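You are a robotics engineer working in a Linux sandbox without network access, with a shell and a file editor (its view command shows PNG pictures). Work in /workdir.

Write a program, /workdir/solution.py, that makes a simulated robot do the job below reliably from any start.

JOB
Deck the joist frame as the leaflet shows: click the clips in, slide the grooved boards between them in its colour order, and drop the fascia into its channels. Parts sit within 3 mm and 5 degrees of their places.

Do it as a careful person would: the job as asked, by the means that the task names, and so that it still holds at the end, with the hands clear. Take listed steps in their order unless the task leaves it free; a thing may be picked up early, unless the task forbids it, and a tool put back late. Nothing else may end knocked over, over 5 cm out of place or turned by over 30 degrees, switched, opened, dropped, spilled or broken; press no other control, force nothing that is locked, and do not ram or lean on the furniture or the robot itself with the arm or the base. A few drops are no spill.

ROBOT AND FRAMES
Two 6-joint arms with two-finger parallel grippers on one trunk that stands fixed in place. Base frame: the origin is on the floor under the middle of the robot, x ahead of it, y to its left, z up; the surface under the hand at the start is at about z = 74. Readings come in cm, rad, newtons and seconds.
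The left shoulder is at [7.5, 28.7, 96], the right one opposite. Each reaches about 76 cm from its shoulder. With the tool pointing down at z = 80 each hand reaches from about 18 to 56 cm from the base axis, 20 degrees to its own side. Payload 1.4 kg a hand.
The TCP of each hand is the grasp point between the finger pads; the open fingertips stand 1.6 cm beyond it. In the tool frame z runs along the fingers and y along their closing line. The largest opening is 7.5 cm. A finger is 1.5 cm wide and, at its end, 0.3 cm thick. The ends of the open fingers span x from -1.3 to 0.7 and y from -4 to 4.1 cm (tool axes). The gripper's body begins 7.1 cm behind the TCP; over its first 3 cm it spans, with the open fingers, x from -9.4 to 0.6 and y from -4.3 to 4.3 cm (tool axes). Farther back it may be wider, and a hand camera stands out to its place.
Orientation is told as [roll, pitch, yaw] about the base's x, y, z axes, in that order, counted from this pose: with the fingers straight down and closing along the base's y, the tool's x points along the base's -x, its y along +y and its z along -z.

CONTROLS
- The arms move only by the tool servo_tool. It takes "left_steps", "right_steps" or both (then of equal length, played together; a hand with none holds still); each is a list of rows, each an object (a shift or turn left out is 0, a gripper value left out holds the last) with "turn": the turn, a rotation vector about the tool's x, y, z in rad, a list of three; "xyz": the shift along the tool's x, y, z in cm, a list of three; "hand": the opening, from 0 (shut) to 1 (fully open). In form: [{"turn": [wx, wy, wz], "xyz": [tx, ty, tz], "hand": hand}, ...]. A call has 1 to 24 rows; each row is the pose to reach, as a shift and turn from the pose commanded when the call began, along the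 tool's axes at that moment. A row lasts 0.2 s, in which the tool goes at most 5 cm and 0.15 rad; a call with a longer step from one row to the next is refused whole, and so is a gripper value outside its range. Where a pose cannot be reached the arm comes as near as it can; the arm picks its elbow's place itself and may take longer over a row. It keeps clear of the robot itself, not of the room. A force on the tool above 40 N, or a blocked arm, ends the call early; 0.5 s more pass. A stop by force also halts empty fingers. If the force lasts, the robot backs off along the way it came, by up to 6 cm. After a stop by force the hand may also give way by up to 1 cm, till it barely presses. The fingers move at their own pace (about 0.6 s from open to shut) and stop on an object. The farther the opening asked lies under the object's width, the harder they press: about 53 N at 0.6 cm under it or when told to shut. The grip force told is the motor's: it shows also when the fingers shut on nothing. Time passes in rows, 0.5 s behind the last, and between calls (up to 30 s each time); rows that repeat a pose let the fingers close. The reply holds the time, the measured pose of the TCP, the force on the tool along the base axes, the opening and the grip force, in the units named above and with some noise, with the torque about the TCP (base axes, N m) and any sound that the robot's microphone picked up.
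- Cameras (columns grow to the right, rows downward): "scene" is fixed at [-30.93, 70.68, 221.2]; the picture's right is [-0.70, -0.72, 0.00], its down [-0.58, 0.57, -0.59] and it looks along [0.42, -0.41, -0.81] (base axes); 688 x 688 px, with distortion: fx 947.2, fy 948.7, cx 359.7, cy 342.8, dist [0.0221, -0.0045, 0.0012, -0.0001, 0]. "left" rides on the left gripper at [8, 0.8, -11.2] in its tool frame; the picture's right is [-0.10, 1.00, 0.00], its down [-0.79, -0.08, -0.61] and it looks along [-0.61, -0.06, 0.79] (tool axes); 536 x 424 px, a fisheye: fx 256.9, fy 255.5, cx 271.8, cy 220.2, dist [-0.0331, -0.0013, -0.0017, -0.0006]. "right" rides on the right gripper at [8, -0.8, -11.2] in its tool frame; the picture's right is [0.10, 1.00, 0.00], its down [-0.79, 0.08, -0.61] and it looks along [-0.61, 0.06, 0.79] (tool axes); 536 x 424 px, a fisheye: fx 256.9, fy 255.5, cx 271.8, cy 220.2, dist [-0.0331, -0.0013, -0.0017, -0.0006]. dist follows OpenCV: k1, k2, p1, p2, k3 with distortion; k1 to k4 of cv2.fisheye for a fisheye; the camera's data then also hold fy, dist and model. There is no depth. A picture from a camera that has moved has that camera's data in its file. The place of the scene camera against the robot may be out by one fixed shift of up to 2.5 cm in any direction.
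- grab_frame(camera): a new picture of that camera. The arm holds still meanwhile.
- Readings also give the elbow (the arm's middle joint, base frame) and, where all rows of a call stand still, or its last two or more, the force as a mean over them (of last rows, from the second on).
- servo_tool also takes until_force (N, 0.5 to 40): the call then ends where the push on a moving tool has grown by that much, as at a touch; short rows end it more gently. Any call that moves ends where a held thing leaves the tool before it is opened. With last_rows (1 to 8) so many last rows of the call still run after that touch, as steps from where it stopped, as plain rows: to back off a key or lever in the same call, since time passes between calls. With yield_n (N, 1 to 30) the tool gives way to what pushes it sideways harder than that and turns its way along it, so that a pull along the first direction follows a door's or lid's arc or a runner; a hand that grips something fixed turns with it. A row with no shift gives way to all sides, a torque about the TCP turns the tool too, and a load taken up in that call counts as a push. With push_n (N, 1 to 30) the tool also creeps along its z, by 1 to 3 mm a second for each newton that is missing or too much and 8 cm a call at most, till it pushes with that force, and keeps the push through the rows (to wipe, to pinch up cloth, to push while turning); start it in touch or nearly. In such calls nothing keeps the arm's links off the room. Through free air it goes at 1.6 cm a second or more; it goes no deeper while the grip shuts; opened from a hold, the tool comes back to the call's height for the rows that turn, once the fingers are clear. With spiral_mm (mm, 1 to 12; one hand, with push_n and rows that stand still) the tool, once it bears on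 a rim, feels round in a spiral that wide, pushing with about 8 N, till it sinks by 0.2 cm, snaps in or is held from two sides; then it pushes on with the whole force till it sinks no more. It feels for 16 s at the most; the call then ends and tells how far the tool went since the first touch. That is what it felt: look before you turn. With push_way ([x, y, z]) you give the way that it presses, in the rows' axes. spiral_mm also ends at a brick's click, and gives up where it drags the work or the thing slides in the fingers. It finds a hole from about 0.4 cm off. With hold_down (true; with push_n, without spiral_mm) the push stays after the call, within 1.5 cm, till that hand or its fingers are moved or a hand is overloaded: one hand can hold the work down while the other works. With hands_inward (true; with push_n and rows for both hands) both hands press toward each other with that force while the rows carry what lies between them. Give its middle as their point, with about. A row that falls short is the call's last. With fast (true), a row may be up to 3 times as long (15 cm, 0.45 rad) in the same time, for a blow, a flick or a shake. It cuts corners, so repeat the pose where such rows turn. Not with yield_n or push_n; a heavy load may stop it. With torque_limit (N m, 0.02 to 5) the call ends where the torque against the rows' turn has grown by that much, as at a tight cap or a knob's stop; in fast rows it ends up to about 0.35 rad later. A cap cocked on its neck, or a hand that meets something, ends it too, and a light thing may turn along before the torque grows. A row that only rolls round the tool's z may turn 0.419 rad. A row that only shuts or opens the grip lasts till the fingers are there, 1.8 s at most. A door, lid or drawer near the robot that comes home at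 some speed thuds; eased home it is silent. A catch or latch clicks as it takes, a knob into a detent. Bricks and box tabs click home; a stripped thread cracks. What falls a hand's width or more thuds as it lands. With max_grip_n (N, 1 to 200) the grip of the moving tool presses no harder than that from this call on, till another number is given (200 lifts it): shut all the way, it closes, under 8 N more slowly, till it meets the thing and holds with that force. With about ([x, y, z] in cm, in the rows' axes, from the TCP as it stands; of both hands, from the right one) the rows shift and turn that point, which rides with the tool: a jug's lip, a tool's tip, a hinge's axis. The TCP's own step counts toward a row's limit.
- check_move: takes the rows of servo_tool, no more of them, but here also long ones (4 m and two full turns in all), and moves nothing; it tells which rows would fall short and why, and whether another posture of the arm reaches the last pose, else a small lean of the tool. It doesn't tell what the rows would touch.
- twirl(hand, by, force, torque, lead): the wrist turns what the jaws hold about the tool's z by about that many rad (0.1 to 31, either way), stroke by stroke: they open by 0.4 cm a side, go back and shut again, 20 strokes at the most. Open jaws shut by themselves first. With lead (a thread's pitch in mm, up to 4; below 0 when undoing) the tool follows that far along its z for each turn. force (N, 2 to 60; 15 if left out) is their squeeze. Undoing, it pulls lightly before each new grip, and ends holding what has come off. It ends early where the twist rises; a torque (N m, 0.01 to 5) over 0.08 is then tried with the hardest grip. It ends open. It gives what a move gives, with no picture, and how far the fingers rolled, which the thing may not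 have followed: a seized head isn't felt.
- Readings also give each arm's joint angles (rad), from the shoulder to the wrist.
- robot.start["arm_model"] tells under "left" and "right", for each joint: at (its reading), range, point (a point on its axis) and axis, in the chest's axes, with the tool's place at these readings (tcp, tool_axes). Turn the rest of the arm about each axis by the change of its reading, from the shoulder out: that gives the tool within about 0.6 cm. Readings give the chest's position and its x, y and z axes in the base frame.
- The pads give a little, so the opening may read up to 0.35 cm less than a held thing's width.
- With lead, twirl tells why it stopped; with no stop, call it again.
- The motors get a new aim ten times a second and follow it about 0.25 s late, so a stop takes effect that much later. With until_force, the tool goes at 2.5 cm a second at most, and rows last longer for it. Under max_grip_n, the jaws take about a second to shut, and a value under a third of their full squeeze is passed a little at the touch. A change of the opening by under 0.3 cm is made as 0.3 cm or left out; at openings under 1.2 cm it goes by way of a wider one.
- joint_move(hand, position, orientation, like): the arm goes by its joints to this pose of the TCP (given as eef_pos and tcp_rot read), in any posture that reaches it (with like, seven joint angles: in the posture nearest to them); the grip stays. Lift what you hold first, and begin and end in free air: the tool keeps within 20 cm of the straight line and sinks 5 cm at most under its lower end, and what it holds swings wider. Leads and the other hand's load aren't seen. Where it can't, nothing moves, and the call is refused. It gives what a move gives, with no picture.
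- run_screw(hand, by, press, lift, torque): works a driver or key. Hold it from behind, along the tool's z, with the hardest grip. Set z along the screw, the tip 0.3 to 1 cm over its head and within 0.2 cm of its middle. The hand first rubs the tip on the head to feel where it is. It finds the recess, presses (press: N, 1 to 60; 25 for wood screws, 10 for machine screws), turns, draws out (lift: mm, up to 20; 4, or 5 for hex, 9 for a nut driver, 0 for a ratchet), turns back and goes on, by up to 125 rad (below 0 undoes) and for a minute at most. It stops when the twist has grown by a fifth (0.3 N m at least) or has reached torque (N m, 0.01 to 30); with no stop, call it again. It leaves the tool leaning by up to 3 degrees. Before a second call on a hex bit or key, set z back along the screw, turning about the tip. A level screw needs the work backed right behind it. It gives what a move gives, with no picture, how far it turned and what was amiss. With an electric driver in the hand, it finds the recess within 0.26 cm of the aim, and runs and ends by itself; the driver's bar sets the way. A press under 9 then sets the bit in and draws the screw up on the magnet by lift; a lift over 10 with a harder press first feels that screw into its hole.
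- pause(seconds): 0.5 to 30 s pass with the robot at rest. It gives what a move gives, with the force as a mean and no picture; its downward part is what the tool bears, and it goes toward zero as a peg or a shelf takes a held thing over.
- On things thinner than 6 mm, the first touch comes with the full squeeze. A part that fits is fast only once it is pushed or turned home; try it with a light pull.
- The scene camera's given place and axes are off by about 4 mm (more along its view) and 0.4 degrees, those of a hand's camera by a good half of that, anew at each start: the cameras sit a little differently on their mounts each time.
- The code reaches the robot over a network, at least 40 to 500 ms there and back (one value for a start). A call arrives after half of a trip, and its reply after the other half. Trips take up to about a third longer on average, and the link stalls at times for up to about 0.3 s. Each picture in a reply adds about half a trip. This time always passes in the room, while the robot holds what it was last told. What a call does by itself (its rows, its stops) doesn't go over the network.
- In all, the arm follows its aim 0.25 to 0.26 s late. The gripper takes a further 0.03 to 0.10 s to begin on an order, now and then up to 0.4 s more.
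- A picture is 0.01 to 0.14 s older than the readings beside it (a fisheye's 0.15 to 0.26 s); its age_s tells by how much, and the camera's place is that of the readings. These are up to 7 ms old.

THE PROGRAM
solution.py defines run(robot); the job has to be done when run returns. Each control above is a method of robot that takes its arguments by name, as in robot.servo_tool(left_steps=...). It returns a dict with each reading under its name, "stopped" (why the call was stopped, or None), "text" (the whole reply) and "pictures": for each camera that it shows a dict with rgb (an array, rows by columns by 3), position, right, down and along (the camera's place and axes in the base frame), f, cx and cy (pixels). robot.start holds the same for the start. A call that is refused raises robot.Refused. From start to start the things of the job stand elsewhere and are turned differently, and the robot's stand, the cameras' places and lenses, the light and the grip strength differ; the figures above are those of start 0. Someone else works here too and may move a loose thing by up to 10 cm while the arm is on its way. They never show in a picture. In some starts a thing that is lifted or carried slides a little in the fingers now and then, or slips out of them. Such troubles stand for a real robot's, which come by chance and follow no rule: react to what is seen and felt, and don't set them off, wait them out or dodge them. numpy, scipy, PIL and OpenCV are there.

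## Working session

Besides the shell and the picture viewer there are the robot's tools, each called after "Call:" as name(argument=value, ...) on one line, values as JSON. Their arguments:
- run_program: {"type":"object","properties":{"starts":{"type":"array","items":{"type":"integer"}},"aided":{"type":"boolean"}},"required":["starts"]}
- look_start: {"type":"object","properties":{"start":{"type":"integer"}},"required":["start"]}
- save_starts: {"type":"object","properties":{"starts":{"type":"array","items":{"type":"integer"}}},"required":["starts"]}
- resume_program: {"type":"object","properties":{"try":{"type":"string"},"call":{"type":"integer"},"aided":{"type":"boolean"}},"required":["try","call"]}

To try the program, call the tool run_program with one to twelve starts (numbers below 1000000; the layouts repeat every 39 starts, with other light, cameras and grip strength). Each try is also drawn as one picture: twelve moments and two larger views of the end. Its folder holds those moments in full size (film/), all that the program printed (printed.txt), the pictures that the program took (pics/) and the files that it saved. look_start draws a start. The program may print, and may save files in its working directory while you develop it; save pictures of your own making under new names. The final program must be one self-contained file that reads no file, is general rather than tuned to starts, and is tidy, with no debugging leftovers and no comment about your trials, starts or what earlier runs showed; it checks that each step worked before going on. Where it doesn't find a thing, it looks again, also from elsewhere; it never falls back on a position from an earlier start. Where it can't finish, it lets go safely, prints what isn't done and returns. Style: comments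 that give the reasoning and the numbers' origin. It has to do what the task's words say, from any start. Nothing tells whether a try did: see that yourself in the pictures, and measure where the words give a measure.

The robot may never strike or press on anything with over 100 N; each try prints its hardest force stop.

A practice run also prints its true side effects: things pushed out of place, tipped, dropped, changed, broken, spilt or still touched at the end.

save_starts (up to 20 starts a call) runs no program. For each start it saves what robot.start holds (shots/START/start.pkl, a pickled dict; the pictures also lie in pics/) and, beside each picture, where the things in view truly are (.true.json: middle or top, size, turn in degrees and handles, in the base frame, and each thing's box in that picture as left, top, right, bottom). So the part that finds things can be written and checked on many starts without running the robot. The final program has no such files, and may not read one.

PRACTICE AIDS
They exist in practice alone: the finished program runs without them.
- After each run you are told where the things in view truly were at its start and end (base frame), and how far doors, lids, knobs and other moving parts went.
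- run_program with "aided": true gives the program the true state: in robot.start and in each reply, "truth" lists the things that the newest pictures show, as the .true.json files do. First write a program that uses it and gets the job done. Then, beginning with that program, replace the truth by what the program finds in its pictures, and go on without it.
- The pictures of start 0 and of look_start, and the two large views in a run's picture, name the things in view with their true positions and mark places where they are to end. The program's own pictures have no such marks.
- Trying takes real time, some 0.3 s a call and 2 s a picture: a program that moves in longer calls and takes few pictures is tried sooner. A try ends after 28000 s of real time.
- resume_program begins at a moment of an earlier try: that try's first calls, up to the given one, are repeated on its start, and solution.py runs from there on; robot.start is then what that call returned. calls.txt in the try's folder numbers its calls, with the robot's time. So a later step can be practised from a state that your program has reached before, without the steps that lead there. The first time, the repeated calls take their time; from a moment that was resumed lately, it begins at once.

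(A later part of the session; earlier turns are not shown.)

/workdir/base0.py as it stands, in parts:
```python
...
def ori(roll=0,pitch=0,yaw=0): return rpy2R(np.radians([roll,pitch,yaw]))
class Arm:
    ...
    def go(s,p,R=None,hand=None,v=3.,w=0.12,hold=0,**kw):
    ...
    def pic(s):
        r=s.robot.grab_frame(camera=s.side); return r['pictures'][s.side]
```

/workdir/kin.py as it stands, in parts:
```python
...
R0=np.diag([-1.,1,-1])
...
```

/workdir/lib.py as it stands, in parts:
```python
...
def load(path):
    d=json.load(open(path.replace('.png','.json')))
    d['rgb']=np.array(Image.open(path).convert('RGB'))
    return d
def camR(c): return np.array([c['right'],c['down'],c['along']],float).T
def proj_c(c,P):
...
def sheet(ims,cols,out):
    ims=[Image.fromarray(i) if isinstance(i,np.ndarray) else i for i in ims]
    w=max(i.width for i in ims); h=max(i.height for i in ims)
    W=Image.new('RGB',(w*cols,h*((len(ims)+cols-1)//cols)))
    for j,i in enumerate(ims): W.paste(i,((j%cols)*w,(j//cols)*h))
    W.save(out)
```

View /workdir/v/a.png

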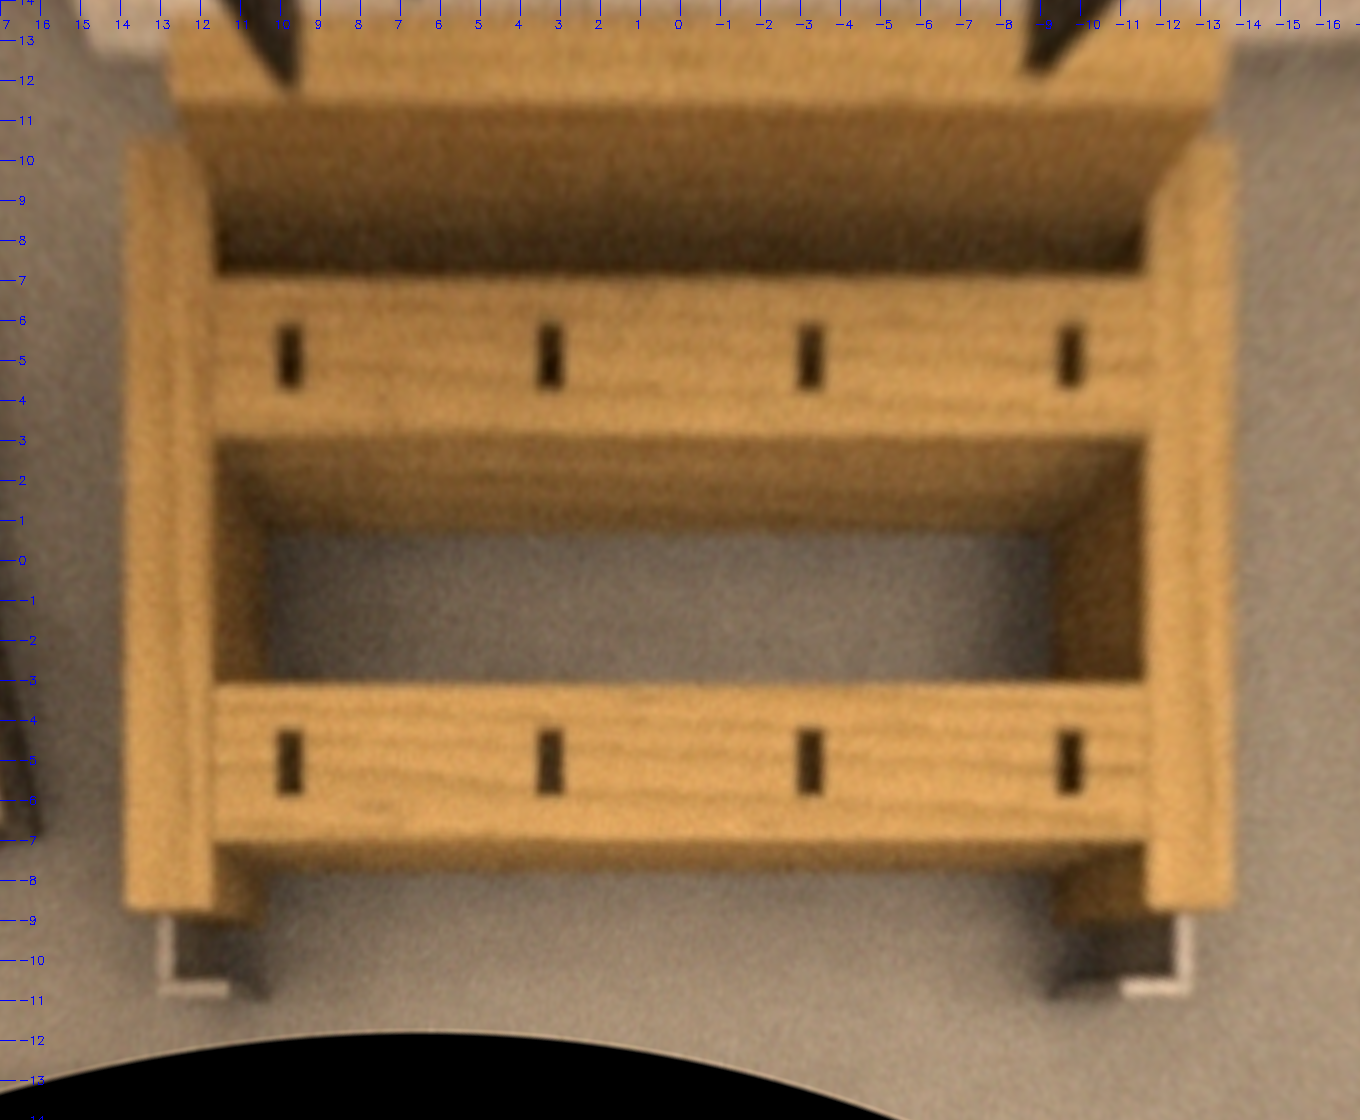

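```bash
cd /workdir; cat > edge.py <<'E'
from lib import *
from scipy.optimize import least_squares
def box_edges(b):
    (x0,x1),(y0,y1),(z0,z1)=b
    E=[]
    for z in (z0,z1):
        E+=[((x0,y0,z),(x0,y1,z)),((x1,y0,z),(x1,y1,z)),((x0,y0,z),(x1,y0,z)),((x0,y1,z),(x1,y1,z))]
    for x in (x0,x1):
        for y in (y0,y1): E.append(((x,y,z0),(x,y,z1)))
    return E
def hidden(P,eye,boxes,eps=0.04):
    d=eye-P; d=np.where(np.abs(d)<1e-9,1e-9,d); h=np.zeros(len(P),bool)
    for b in boxes:
        b=np.array(b); a=(b[:,0]+eps-P)/d; c=(b[:,1]-eps-P)/d
        t0=np.minimum(a,c).max(1); t1=np.maximum(a,c).min(1); h|=(t1>np.maximum(t0,0))&(t0<1)
    return h
def find_edges(img,uv,n,r,sig=1.0):
    s=np.arange(-r-2,r+2.01,0.5); t=np.c_[-n[:,1],n[:,0]]
    pr=0
    for k in (-1,0,1):
        q=(uv+k*t*1.2)[:,None]+s[None,:,None]*n[:,None]
        pr=pr+cv2.remap(img,q[...,0].astype(np.float32),q[...,1].astype(np.float32),cv2.INTER_CUBIC)/3
    g=np.linalg.norm(pr[:,4:]-pr[:,:-4],axis=2); s=s[2:-2]
    i=np.clip((g*np.exp(-0.5*(s/(r*sig))**2)).argmax(1),1,len(s)-2); j=np.arange(len(i))
    for _ in range(2):
        i=np.clip(i+(g[j,i+1]>g[j,i])*1-((g[j,i-1]>g[j,i])&(g[j,i+1]<=g[j,i]))*1,1,len(s)-2)
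    a,b,c=g[j,i-1],g[j,i],g[j,i+1]; ok=(b>=a)&(b>=c)
    return s[i]+0.25*(a-c)/np.minimum(a-2*b+c,-1e-6),b*ok
def draw(c,R,p,P,k=3,col=(0,255,255),im=None):
    if im is None: im=cv2.resize(c['rgb'],None,fx=k,fy=k,interpolation=cv2.INTER_CUBIC)
    for u,v in proj_c(c,(P-p)@R): 
        if abs(u)<2000 and abs(v)<2000: cv2.circle(im,(int((u+.5)*k),int((v+.5)*k)),1,col,-1)
    return im
E
cat > ba.py <<'E'
from edge import *
import sys
par=dict(py=6.45,sl=0.8,sw=0.3,jw=2.0,yi=11.5,yo=13.6,xf=-8.6,xb=10.4,H=5.0,bx=8.6,bz=2.5,cz=-0.8,cyi=13.0,cyo=13.3,cxi=-10.6,cxo=-10.9,lip=11.5,rz=0.0,bb=10.4)
def model(q):
    g=type('o',(),q); E=[]; B=[]
    for x in (-5,5):
        B.append(((x-g.jw,x+g.jw),(-g.yi,g.yi),(-g.H,0)))
        for s in (-1,1): E.append(((x+s*g.jw,-g.yi,0),(x+s*g.jw,g.yi,0),30))
        for k in (-1.5,-.5,.5,1.5):
            y=k*g.py
            for s in (-1,1):
                E.append(((x-g.sl*.7,y+s*g.sw,0),(x+g.sl*.7,y+s*g.sw,0),3)); E.append(((x+s*g.sl,y-.1,0),(x+s*g.sl,y+.1,0),2))
    for s in (-1,1):
        B.append(((g.xf,g.xb),tuple(sorted((s*g.yi,s*g.yo))),(-g.H,g.rz)))
        E+=[((g.xf,s*g.yo,g.rz),(g.xb,s*g.yo,g.rz),30),((-3,s*g.yi,g.rz),(3,s*g.yi,g.rz),10),((g.xf,s*g.yi,g.rz),(-7,s*g.yi,g.rz),3),((g.xf,s*g.yi,g.rz),(g.xf,s*g.yo,g.rz),4),((g.xb,s*g.yi,g.rz),(g.xb,s*g.yo,g.rz),4),
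            ((g.xf,s*g.yo,-g.H),(g.xb,s*g.yo,-g.H),20),((g.xf,s*g.yo,-g.H),(g.xf,s*g.yo,0),6),((g.xb,s*g.yo,-g.H),(g.xb,s*g.yo,0),6),
            ((g.bx,s*g.yi,g.bz),(g.bb,s*g.yi,g.bz),4)]
    E+=[((-5-g.jw,-g.yi,-g.H),(-5-g.jw,g.yi,-g.H),20)]
    B.append(((g.bx,g.bb),(-g.yi,g.yi),(-g.H,g.bz)))
    E+=[((g.bx,-g.yi,g.bz),(g.bx,g.yi,g.bz),20),((g.bb,-g.yi,g.bz),(g.bb,g.yi,g.bz),20)]
    P=[];D=[]
    for a,b,n in E:
        a,b=np.array(a),np.array(b); t=(np.arange(n)+.5)/n; P.append(a+t[:,None]*(b-a)); D.append(np.tile((b-a)/np.linalg.norm(b-a),(n,1)))
    return np.vstack(P),np.vstack(D),B
P0='runs/005_start4/pics/'
F0=np.array([53.7,10.7,79.0])
views=[]
def add(f,pts):
    c=load(f); R=camR(c); p=np.array(c['position'])-F0
    if pts:
        S=np.array([a for a,b in pts],float); uv=np.array([b for a,b in pts],float)
        fn=lambda x: np.r_[(proj_c(c,(S-p-x[:3])@(Rot.from_rotvec(x[3:6]).as_matrix()@R))-uv).ravel(),x[:3]*.3,x[3:]*10]
        x=least_squares(fn,np.zeros(6)).x; R=Rot.from_rotvec(x[3:6]).as_matrix()@R; p=p+x[:3]
    c['img']=cv2.GaussianBlur(c['rgb'].astype(np.float32),(0,0),0.7)
    views.append([c,R,p,f])
def rr(u,v,i,j): return (535-(u-536*i),423-(v-424*j))
Y=[9.68,3.22,-3.22,-9.68]
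add(P0+'019_left.png',[((-5,Y[0],0),(344,62)),((-5,Y[3],0),(156.3,84.7)),((5,Y[0],0),(339.5,141.2)),((5,Y[3],0),(181.9,155.4))])
add(P0+'022_left.png',[((-5,Y[0],0),rr(1257,1113,2,2)),((-5,Y[3],0),rr(1476,1089,2,2)),((5,Y[1],0),rr(1326,1031,2,2)),((5,Y[2],0),rr(1385,1027,2,2)),((-5,Y[1],0),rr(1336,1108,2,2))])
add(P0+'024_left.png',[((-5,Y[0],0),rr(305,1484,0,3)),((-5,Y[3],0),rr(461,1469,0,3)),((5,Y[0],0),rr(285,1426,0,3)),((-5,Y[1],0),rr(372,1478,0,3))])
add(P0+'002_left.png',[((-5,Y[1],0),rr(228,224,0,0)),((-5,Y[3],0),rr(313,217,0,0)),((5,Y[1],0),rr(227,175,0,0)),((5,Y[3],0),rr(297,172,0,0))])
zz=lambda u,v:rr(140+u/5,130+(v-850)/5,0,0)
add(P0+'050_right.png',[((-5,Y[3],0),zz(390,1312)),((5,Y[3],0),zz(860,1270)),((5,Y[0],0),zz(627,962)),((-5,Y[1],0),zz(343,1048))])
add('shots/4/pics/000_scene.png',[((x,Y[k],0),uv) for (x,k),uv in zip([(x,k) for x in (-5,5) for k in range(4)],[(282,302),(302,334),(323,370),(345,408),(352,278),(373,309),(395,342),(419,379)])])
free=['py','sl','sw','jw','yi','yo','xf','xb','H','bx','bz','rz','bb']
for it,r in enumerate((4,4,3,2,2,1.5)):
    P,D,B=model(par); obs=[]
    for c,R,p,f in views:
        uv=proj_c(c,(P-p)@R); t=proj_c(c,(P+.05*D-p)@R)-uv; t/=np.linalg.norm(t,axis=1)[:,None]; n=np.c_[-t[:,1],t[:,0]]
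        s,g=find_edges(c['img'],uv,n,r); ok=~hidden(P,p,B)&(g>10)
        if c['model']=='fisheye':
            m=cv2.morphologyEx((c['img'][...,0]<70).astype(np.uint8),cv2.MORPH_OPEN,np.ones((9,9))); m=cv2.dilate(m,np.ones((11,11)))
            ok&=m[np.clip(uv[:,1].astype(int),0,423),np.clip(uv[:,0].astype(int),0,535)]==0
        obs.append((ok,(uv+s[:,None]*n)[ok],n[ok]))
    def fn(x):
        q=dict(par); q.update({k:par[k]+d for k,d in zip(free,x)}); P,_,_=model(q); o=[x[:len(free)]*.5]
        for i,((c,R,p,f),(ok,uv,n)) in enumerate(zip(views,obs)):
            y=x[len(free)+6*i:][:6]; o.append(((proj_c(c,(P[ok]-p-y[:3])@(Rot.from_rotvec(y[3:]*.05).as_matrix()@R))-uv)*n).sum(1))
        return np.concatenate(o)
    res=least_squares(fn,np.zeros(len(free)+6*len(views)),loss='cauchy',f_scale=r/4,max_nfev=15); x=res.x
    par.update({k:par[k]+d for k,d in zip(free,x)})
    for i,v in enumerate(views):
        y=x[len(free)+6*i:][:6]; v[1]=Rot.from_rotvec(y[3:]*.05).as_matrix()@v[1]; v[2]=v[2]+y[:3]
    print(np.median(np.abs(res.fun)).round(3),{k:round(float(par[k]),2) for k in free})
for c,R,p,f in views: print(f,(np.array(c['position'])-p).round(2),np.degrees(Rot.from_matrix(R@camR(c).T).as_rotvec()).round(2))
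pickle.dump((views,par),open('ba.pkl','wb'))
E
python ba.py; python -c "
from edge import *
views,par=pickle.load(open('ba.pkl','rb'))
ims=[]
for c,R,p,f in views:
  for s in (1,-1):
    pts=[];
    for z in (-0.8,):
        for a,b in [((-8.6,13),(-10.6,13)),((-10.6,13),(-10.6,11.5)),((-8.6,13.3),(-10.9,13.3)),((-10.9,13.3),(-10.9,11.5))]:
            for t in np.linspace(0,1,3): pts.append((a[0]+t*(b[0]-a[0]),s*(a[1]+t*(b[1]-a[1])),z))
    pts+=[(-10.9,s*13.3,-par['H']),(-10.9,s*11.5,-par['H'])]
    im=draw(c,R,p,np.array(pts),8); u,v=proj_c(c,(np.array([[-10,s*12.5,-2]])-p)@R)[0]*8
    ims.append(cv2.getRectSubPix(im,(330,400),(u,v)))
sheet(ims,4,'v/a.png')
"
```

```text
0.171 {'py': 6.4, 'sl': 0.81, 'sw': 0.31, 'jw': 1.92, 'yi': 11.54, 'yo': 13.68, 'xf': -8.56, 'xb': 10.42, 'H': 4.94, 'bx': 8.59, 'bz': 2.85, 'rz': -0.08, 'bb': 10.49}
0.166 {'py': 6.41, 'sl': 0.81, 'sw': 0.31, 'jw': 1.92, 'yi': 11.54, 'yo': 13.69, 'xf': -8.56, 'xb': 10.42, 'H': 4.95, 'bx': 8.54, 'bz': 2.9, 'rz': -0.08, 'bb': 10.5}
0.159 {'py': 6.41, 'sl': 0.81, 'sw': 0.31, 'jw': 1.92, 'yi': 11.54, 'yo': 13.69, 'xf': -8.57, 'xb': 10.43, 'H': 4.95, 'bx': 8.54, 'bz': 2.9, 'rz': -0.08, 'bb': 10.5}
0.155 {'py': 6.41, 'sl': 0.81, 'sw': 0.31, 'jw': 1.92, 'yi': 11.54, 'yo': 13.69, 'xf': -8.57, 'xb': 10.43, 'H': 4.95, 'bx': 8.54, 'bz': 2.89, 'rz': -0.07, 'bb': 10.49}
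0.156 {'py': 6.41, 'sl': 0.81, 'sw': 0.31, 'jw': 1.92, 'yi': 11.54, 'yo': 13.69, 'xf': -8.57, 'xb': 10.43, 'H': 4.95, 'bx': 8.54, 'bz': 2.89, 'rz': -0.07, 'bb': 10.49}
0.152 {'py': 6.41, 'sl': 0.81, 'sw': 0.31, 'jw': 1.92, 'yi': 11.54, 'yo': 13.69, 'xf': -8.57, 'xb': 10.43, 'H': 4.95, 'bx': 8.55, 'bz': 2.89, 'rz': -0.07, 'bb': 10.5}
runs/005_start4/pics/019_left.png [53.21  9.95 77.96] [-2.2  -4.28 -0.53]
runs/005_start4/pics/022_left.png [53.99  9.42 79.49] [-0.68 -0.04 -0.43]
runs/005_start4/pics/024_left.png [53.59  9.77 79.07] [-0.84 -1.73 -0.46]
runs/005_start4/pics/002_left.png [53.59 10.   78.99] [-1.34 -1.08 -0.38]
runs/005_start4/pics/050_right.png [53.37  9.75 79.19] [ 0.32 -2.19 -0.37]
shots/4/pics/000_scene.png [53.78  8.86 79.39] [-0.39 -0.07 -0.32]
```

View /workdir/v/a.png

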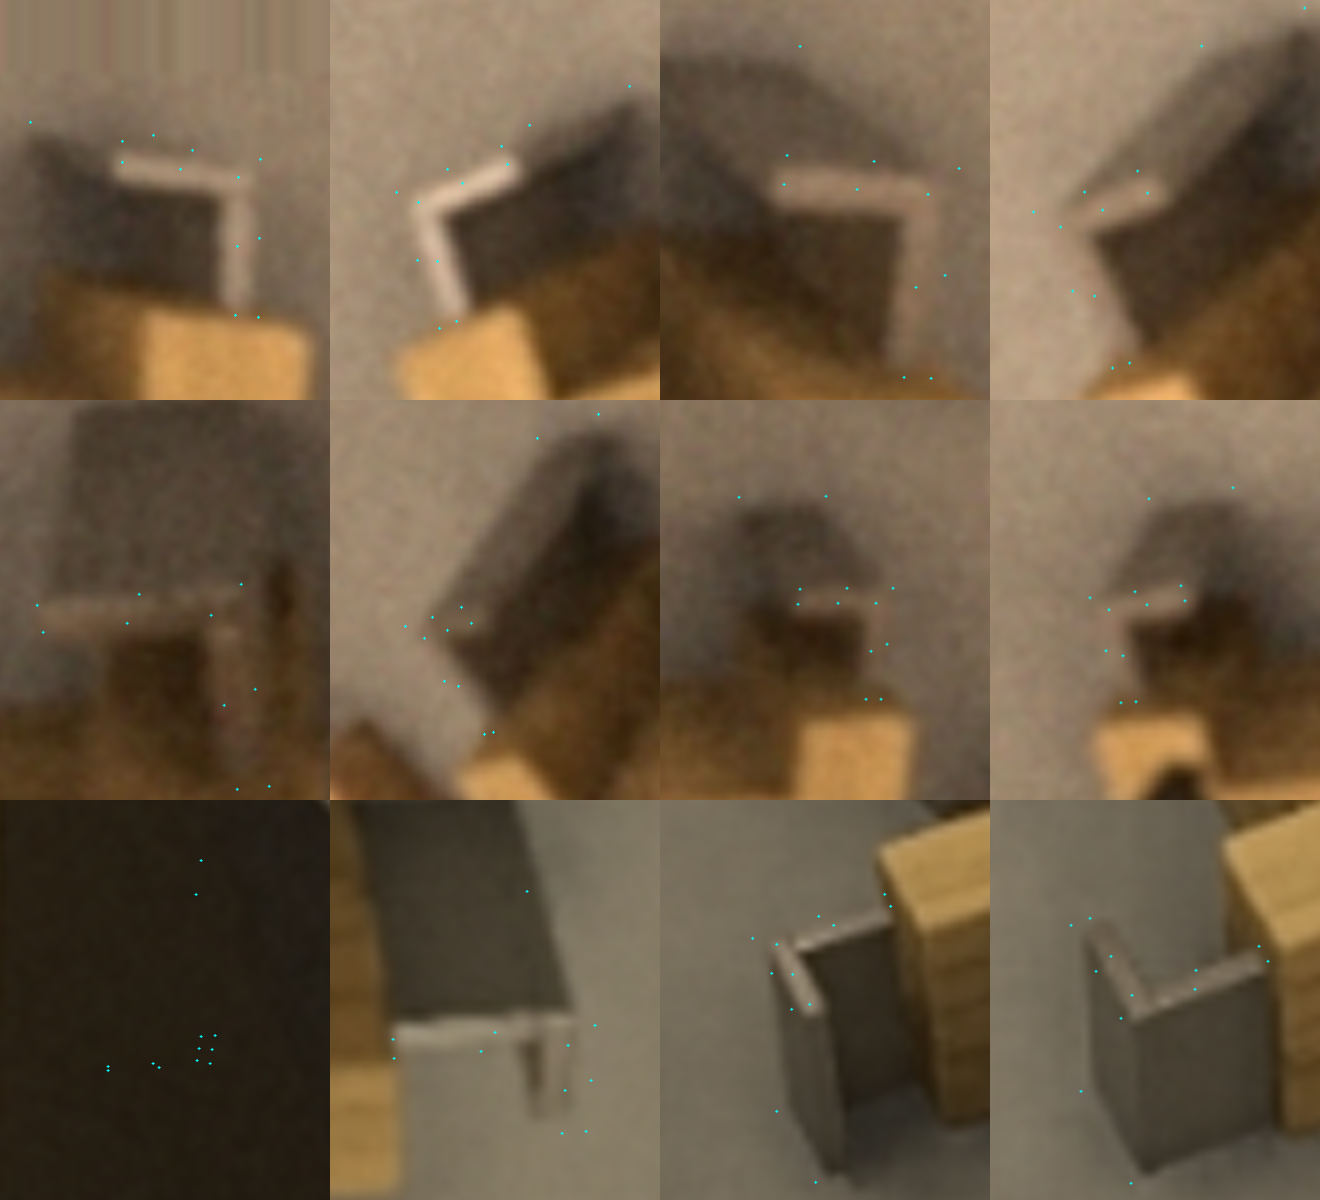

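```bash
cd /workdir; cat > ch.py <<'E'
from edge import *
views,par=pickle.load(open('ba.pkl','rb'))
# corners read off the 8x crops: (view, side, which) -> crop pixel
obs={'in':[(0,1,(219,192)),(0,-1,(436-330,219)),(1,1,(908-660,218)),(1,-1,(1093-990,232)),(2,1,(207,633-400)),(2,-1,(447-330,643-400)),(3,1,(865-660,615-400)),(3,-1,(1127-990,624-400)),(5,1,(795-660,951-800)),(5,-1,(1147-990,997-800))],
'out':[(0,1,(252,177)),(0,-1,(411-330,206)),(1,1,(940-660,183)),(4,-1,(575-330,1011-800)),(5,1,(772-660,944-800)),(5,-1,(1137-990,1017-800))],
'lip':[(0,1,(116,178)),(0,-1,(521-330,176)),(1,1,(773-660,207)),(1,-1,(1170-990,201)),(2,1,(42,638-400)),(5,1,(826-660,1004-800))]}
for k,o in obs.items():
    def f(X):
        r=[]
        for i,s,uv in o:
            c,R,p,_=views[i]; c0=proj_c(c,(np.array([[-10,s*12.5,-2]])-p)@R)[0]*8
            px=(c0+np.array(uv)-[164.5,199.5]+.5)/8-.5
            r.append(proj_c(c,(np.array([[X[0],s*X[1],X[2]]])-p)@R)[0]-px)
        return np.ravel(r)
    r=least_squares(f,[-10.5,13,-1]); print(k,r.x.round(2),r.fun.std().round(2))
E
python ch.py
```

```text
in [-10.26  12.91  -1.06] 0.45
out [-10.64  13.27  -1.03] 0.33
lip [-10.34  11.46  -1.  ] 0.38
```

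```bash
cd /workdir; cat > solution.py <<'E'
E
cat base0.py > solution.py; cat >> solution.py <<'E'
LOG=[]
def shot(A,tag):
    c=A.pic(); LOG.append(dict(tag=tag,side=A.side,p=A.p.copy(),R=A.R.copy(),cp=A.cp.copy(),cR=A.cR.copy(),q=A.r[A.side+'_joint angles'],gap=A.gap,cam=c,F=A.F))
    pickle.dump(LOG,open('log.pkl','wb'))
def run(robot):
    L=Arm(robot,'left'); R=Arm(robot,'right')
    L.go([45,15,101],ori(0,-55,0),hold=2)
    for h in (1,.5,.2,0): L.go(L.cp,hand=h,hold=3); shot(L,'fing')
    # leaflet
    L.go([64,16,100],ori(0,-55,0),hold=1)
    L.go([70,16,98],ori(0,-55,-10),hold=2); shot(L,'leaf')
    L.go([68,8,94],ori(0,-60,-20),hold=2); shot(L,'leaf')
    L.go([66,16,92],ori(0,-55,-10),hold=2); shot(L,'leaf')
    L.go([50,25,97],ori(0,-40,0)); L.go([35,40,99],ori(0,-20,0))
    R.go([45,-25,101],ori(0,-55,0),hold=2)
    for h in (1,.5,.2,0): R.go(R.cp,hand=h,hold=3); shot(R,'fing')
    R.go([48,0,90],ori(0,-30,0),hand=.08)
    R.go([49,0.5,84],hold=2); shot(R,'step')
    for ax in (1,0,2):
        for d in (.1,.1,.2,.5,-.1,-.1,-.2,-.5,-.5):
            R.go(R.cp+np.eye(3)[ax]*d,hold=2); shot(R,'step')
E
```

```text
(no output)
```

Call:
run_program(starts=[4])

```text
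start 4: the program ran to its end; ended at 71 s after 84 calls; force stops 0; side effects: none; picture: runs/006_start4/film.png
truly, at the start (base frame, cm): grey grooved board middle [55.1, 32.5, 75.2], turned -78.0 degrees; beige grooved board middle [64.8, 42.7, 75.2], turned -98.0 degrees; red grooved board middle [35.0, 32.4, 75.2], turned -1.0 degrees; white fascia board middle [27.4, -7.6, 77.7], turned -90.0 degrees; black deck clip middle [49.3, -16.4, 76.6], turned -79.0 degrees; black deck clip middle [50.1, -20.2, 76.6], turned -79.0 degrees; black deck clip middle [50.8, -23.9, 76.6], turned -79.0 degrees; black deck clip middle [51.6, -27.6, 76.6], turned -79.0 degrees; black deck clip middle [54.2, -15.5, 76.6], turned -79.0 degrees; black deck clip middle [55.0, -19.2, 76.6], turned -79.0 degrees; black deck clip middle [55.7, -22.9, 76.6], turned -79.0 degrees; black deck clip middle [56.5, -26.6, 76.6], turned -79.0 degrees; folded blue t-shirt middle [44.7, -55.2, 77.1], turned -89.0 degrees; folded blue t-shirt middle [45.0, -54.8, 75.0], turned -91.0 degrees
truly, at the end (base frame, cm): grey grooved board middle [55.1, 32.5, 75.2], turned -78.0 degrees; beige grooved board middle [64.8, 42.7, 75.2], turned -98.0 degrees; red grooved board middle [35.0, 32.4, 75.2], turned -1.0 degrees; white fascia board middle [27.4, -7.6, 77.7], turned -90.0 degrees; black deck clip middle [49.3, -16.4, 76.6], turned -79.0 degrees; black deck clip middle [50.1, -20.2, 76.6], turned -79.0 degrees; black deck clip middle [50.8, -23.9, 76.6], turned -79.0 degrees; black deck clip middle [51.6, -27.6, 76.6], turned -79.0 degrees; black deck clip middle [54.2, -15.5, 76.6], turned -79.0 degrees; black deck clip middle [55.0, -19.2, 76.6], turned -79.0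 degrees; black deck clip middle [55.7, -22.9, 76.6], turned -79.0 degrees; black deck clip middle [56.5, -26.6, 76.6], turned -79.0 degrees; clip holder middle [52.9, -21.5, 75.0], turned -79.0 degrees; deck leaflet middle [80.0, 5.6, 87.3], turned -89.0 degrees; orange border piece middle [47.2, 58.9, 75.1], turned -1.0 degrees; brown border piece middle [47.2, 65.5, 75.1], turned 1.0 degrees
 [ 0.   -0.31  0.23] F [-1.1 -1.5  0.1] gap 0.6 None []
right t 42.8 cmd [49.   1.2 84. ] err [0.07 0.01 0.17] [-0.1  -0.31  0.17] F [1.3 0.5 0.3] gap 0.6 None []
right t 44.1 cmd [49.  1. 84.] err [ 0.02  0.03 -0.02] [-0.25  0.03  0.14] F [ 0.3 -0.2  0.7] gap 0.6 None []
right t 45.5 cmd [49.   0.5 84. ] err [-0.16 -0.1  -0.5 ] [-0.6   0.38  0.06] F [3.8 4.6 0. ] gap 0.6 None []
right t 46.8 cmd [49. -0. 84.] err [-0.1   0.   -0.43] [-0.5   0.38  0.  ] F [ 1.4  1.3 -0.1] gap 0.6 None []
right t 48.1 cmd [49.1 -0.  84. ] err [-0.15 -0.08 -0.42] [-0.6   0.38 -0.06] F [-0.5 -0.2 -0.3] gap 0.6 None []
right t 49.4 cmd [49.2 -0.  84. ] err [ 0.    0.04 -0.17] [-0.35  0.03 -0.03] F [-1.2 -0.6 -0.2] gap 0.6 None []
right t 50.7 cmd [49.4 -0.  84. ] err [-0.08 -0.01 -0.08] [-0.25 -0.08 -0.03] F [-1.4 -1.2  0.3] gap 0.6 None []
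right t 52.0 cmd [49.9 -0.  84. ] err [0.07 0.17 0.27] [ 0.05 -0.6  -0.09] F [-1.5 -0.9 -0.3] gap 0.6 None []
right t 53.4 cmd [49.8 -0.  84. ] err [0.12 0.17 0.26] [ 0.1  -0.48 -0.06] F [-0.5  0.2  0.1] gap 0.6 None []
right t 54.7 cmd [49.7 -0.  84. ] err [0.09 0.14 0.14] [-0.   -0.31  0.  ] F [0.2 0.6 0.2] gap 0.6 None []
right t 56.0 cmd [49.5 -0.  84. ] err [ 0.07  0.04 -0.08] [-0.25 -0.02  0.09] F [0.8 0.7 0. ] gap 0.6 None []
right t 57.3 cmd [49. -0. 84.] err [-0.03 -0.14 -0.48] [-0.6   0.61  0.06] F [ 1.9  0.8 -1. ] gap 0.6 None []
right t 58.6 cmd [48.5 -0.  84. ] err [ 0.02 -0.12 -0.36] [-0.45  0.61  0.15] F [ 1.9  0.7 -0.9] gap 0.6 None []
right t 60.0 cmd [48.5 -0.  84.1] err [ 0.01 -0.03 -0.42] [-0.35  0.49  0.09] F [1.6 1.1 0. ] gap 0.6 None []
right t 61.3 cmd [48.5 -0.  84.2] err [-0.01 -0.03 -0.4 ] [-0.35  0.38  0.09] F [ 1.4  1.9 -1. ] gap 0.6 None []
right t 62.6 cmd [48.5 -0.  84.4] err [-0.05 -0.04 -0.56] [-0.35  0.49  0.09] F [ 0.   0.4 -0.3] gap 0.6 None []
right t 63.9 cmd [48.5 -0.  84.9] err [-0.06 -0.08 -0.63] [-0.35  0.49  0.09] F [1.1 0.  0. ] gap 0.6 None []
right t 65.3 cmd [48.5 -0.  84.8] err [ 0.02 -0.05 -0.43] [-0.3   0.38  0.  ] F [ 2.1  2.4 -0.6] gap 0.6 None []
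right t 66.6 cmd [48.5 -0.  84.7] err [ 0.   -0.04 -0.36] [-0.3   0.38  0.  ] F [ 1.5  1.  -0.2] gap 0.6 None []
right t 67.9 cmd [48.5 -0.  84.5] err [ 0.01 -0.03 -0.18] [-0.3   0.38  0.  ] F [ 0.6  0.7 -0.1] gap 0.6 None []
right t 69.2 cmd [48.5 -0.  84. ] err [ 0.04 -0.02  0.15] [-0.1   0.21  0.06] F [-0.3  0.3 -0.1] gap 0.6 None []
right t 70.5 cmd [48.5 -0.  83.5] err [0.06 0.04 0.4 ] [ 0.1  -0.08  0.06] F [-0.5  0.  -0.4] gap 0.6 None []
```

```bash
cd /workdir; ls runs/006_start4; python -c "
from lib import *
L=pickle.load(open('runs/006_start4/log.pkl','rb'))
F=[l for l in L if l['tag']=='fing']
print([l['gap'] for l in F])
ims=[]
for l in F:
    im=Image.fromarray(l['cam']['rgb']).crop((90,160,450,424)).resize((720,528),Image.BICUBIC); ims.append(im)
sheet([ims[i] for i in (0,4,3,7)],2,'v/a.png')
sheet([Image.fromarray(l['cam']['rgb']).rotate(180).crop((40,150,500,424)).resize((1380,822),Image.BICUBIC) for l in L if l['tag']=='leaf'][::2],1,'v/b.png')
"
```

```text
calls.txt
film
film.png
log.pkl
pics
printed.txt
solution.py
[7.5, 3.8, 1.5, 0.0, 7.5, 3.8, 1.5, 0.0]
```

View /workdir/v/a.png

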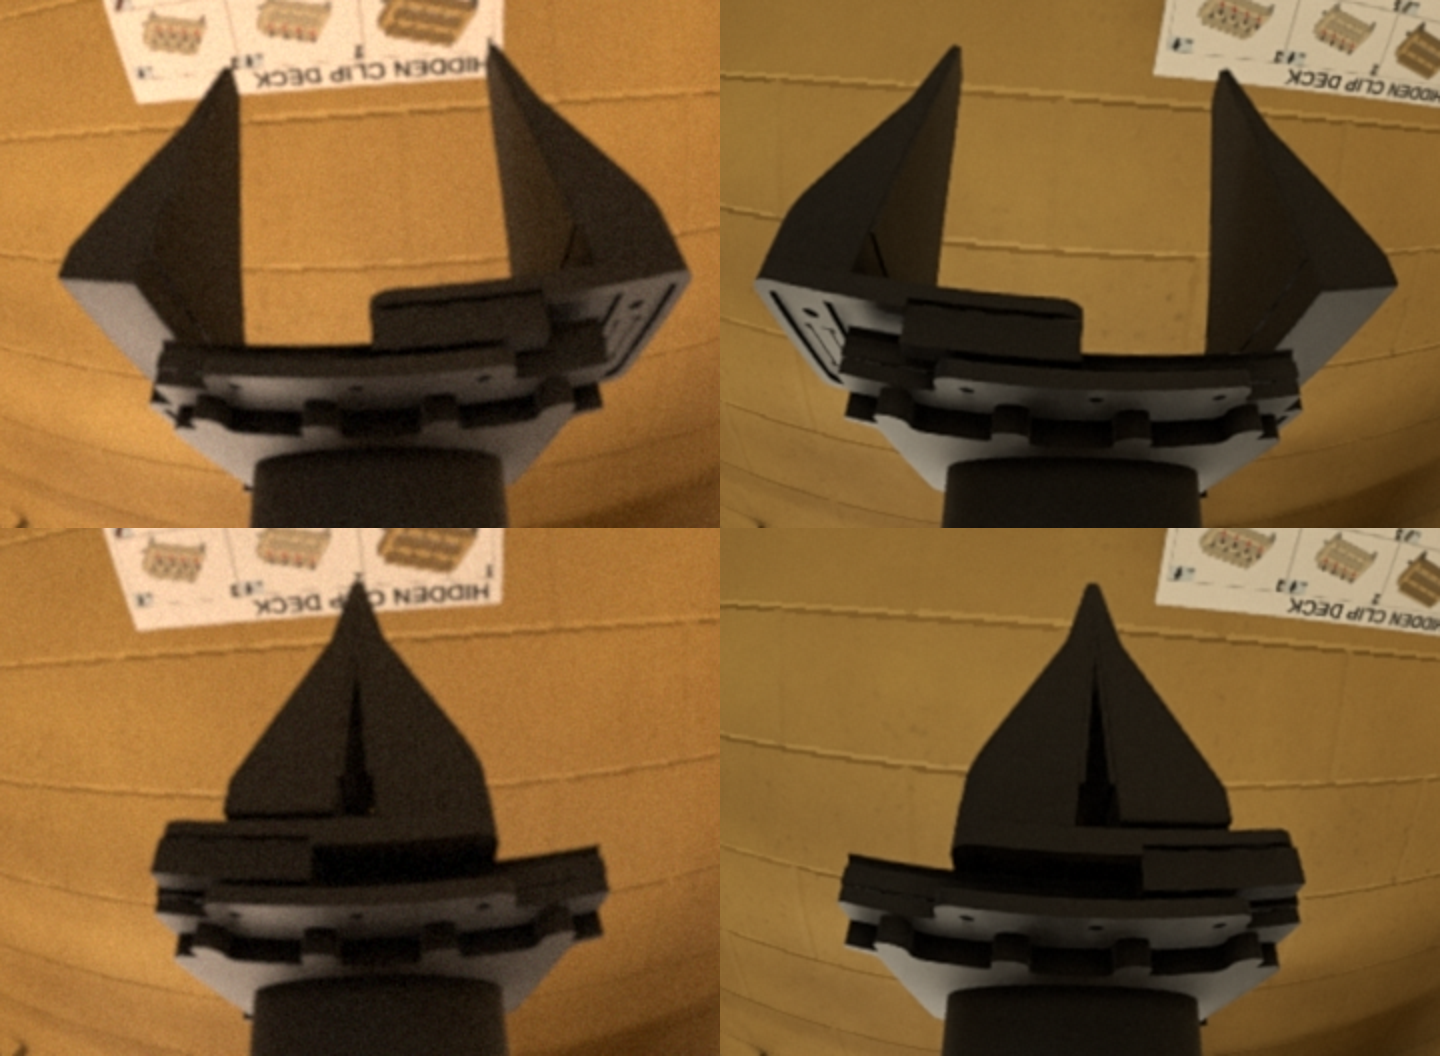

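View /workdir/v/b.png

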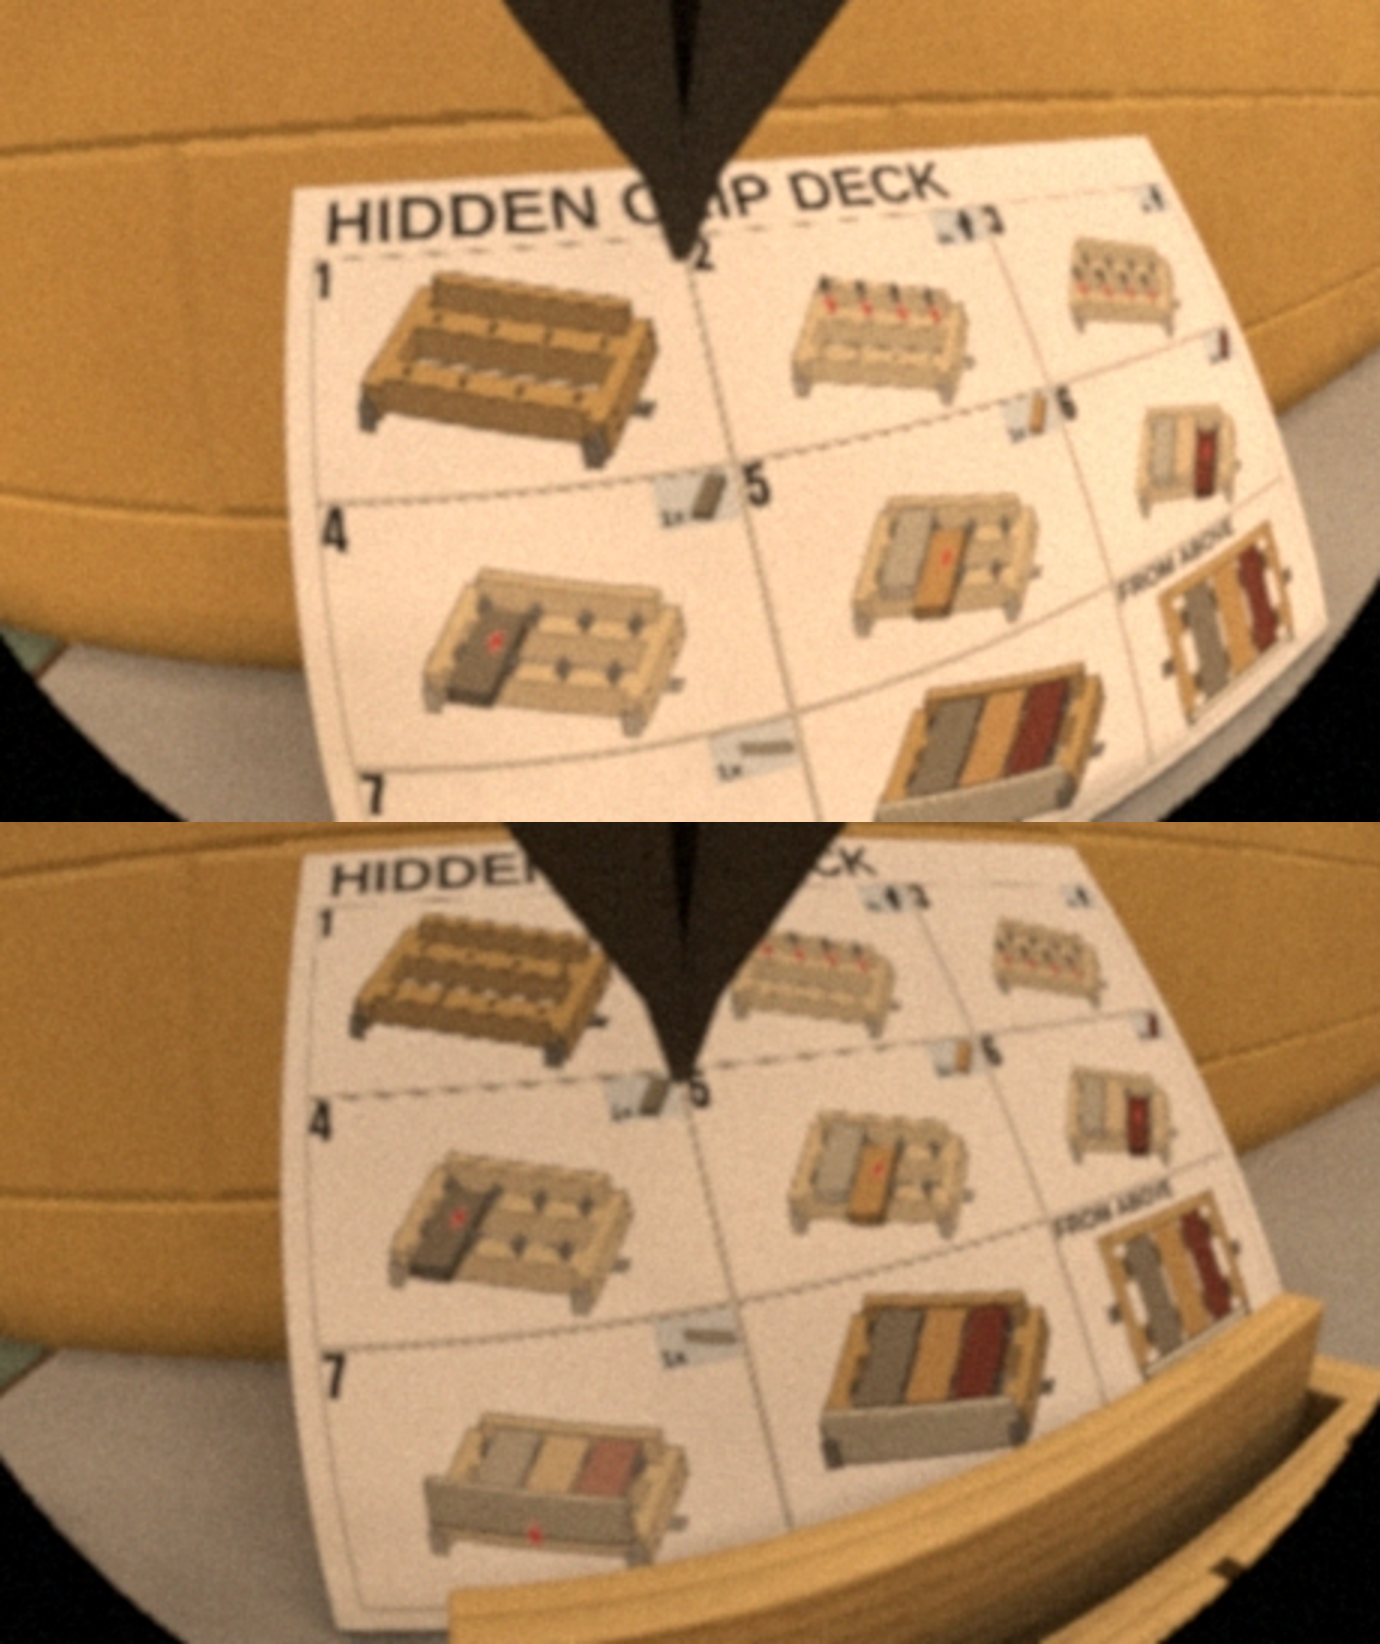

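```bash
cd /workdir
cat > fing.py <<'E'
from edge import *
from kin import R0
def toolR(rot): return Rot.from_euler('xyz',rot).as_matrix()@R0
V=[]
for i in range(42):
    st=pickle.load(open(f'shots/{i}/start.pkl','rb'))
    for s in ('left','right'):
        c=st['pictures'][s]; R=toolR(st[s+'_tcp_rot']); V.append((c,s,7.5,R.T@camR(c),R.T@(c['position']-st[s+'_eef_pos']),i))
for s in ('left','right'):
    p=np.array([v[4] for v in V if v[1]==s]); print(s,p.mean(0).round(2),p.std(0).round(2))
    r=Rot.from_matrix([v[3] for v in V if v[1]==s]); print(r.mean().as_matrix().T.round(3),np.degrees((r*r.mean().inv()).as_rotvec().std(0)))
print(np.array([[v[0][k] for k in('f','fy','cx','cy')]+list(v[0]['dist']) for v in V]).std(0))
ims=[]
for v in V[1:48:2]:
    ims.append(cv2.resize(v[0]['rgb'][165:235,185:365],None,fx=2.5,fy=2.5,interpolation=cv2.INTER_CUBIC))
sheet(ims,3,'v/a.png')
E
python fing.py
```

```text
left [  7.95   0.78 -11.17] [0.03 0.03 0.02]
[[-0.097  0.995  0.   ]
 [-0.787 -0.077 -0.612]
 [-0.609 -0.06   0.791]] [0.06049904 0.06510706 0.04974863]
right [  7.95  -0.78 -11.24] [0.06 0.05 0.02]
[[ 0.097  0.995  0.   ]
 [-0.787  0.077 -0.612]
 [-0.609  0.06   0.791]] [0.06905057 0.06360784 0.06198689]
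[1.70530257e-13 0.00000000e+00 4.54747351e-13 3.41060513e-13
 6.93889390e-18 1.30104261e-18 2.16840434e-18 1.19262239e-18]
```

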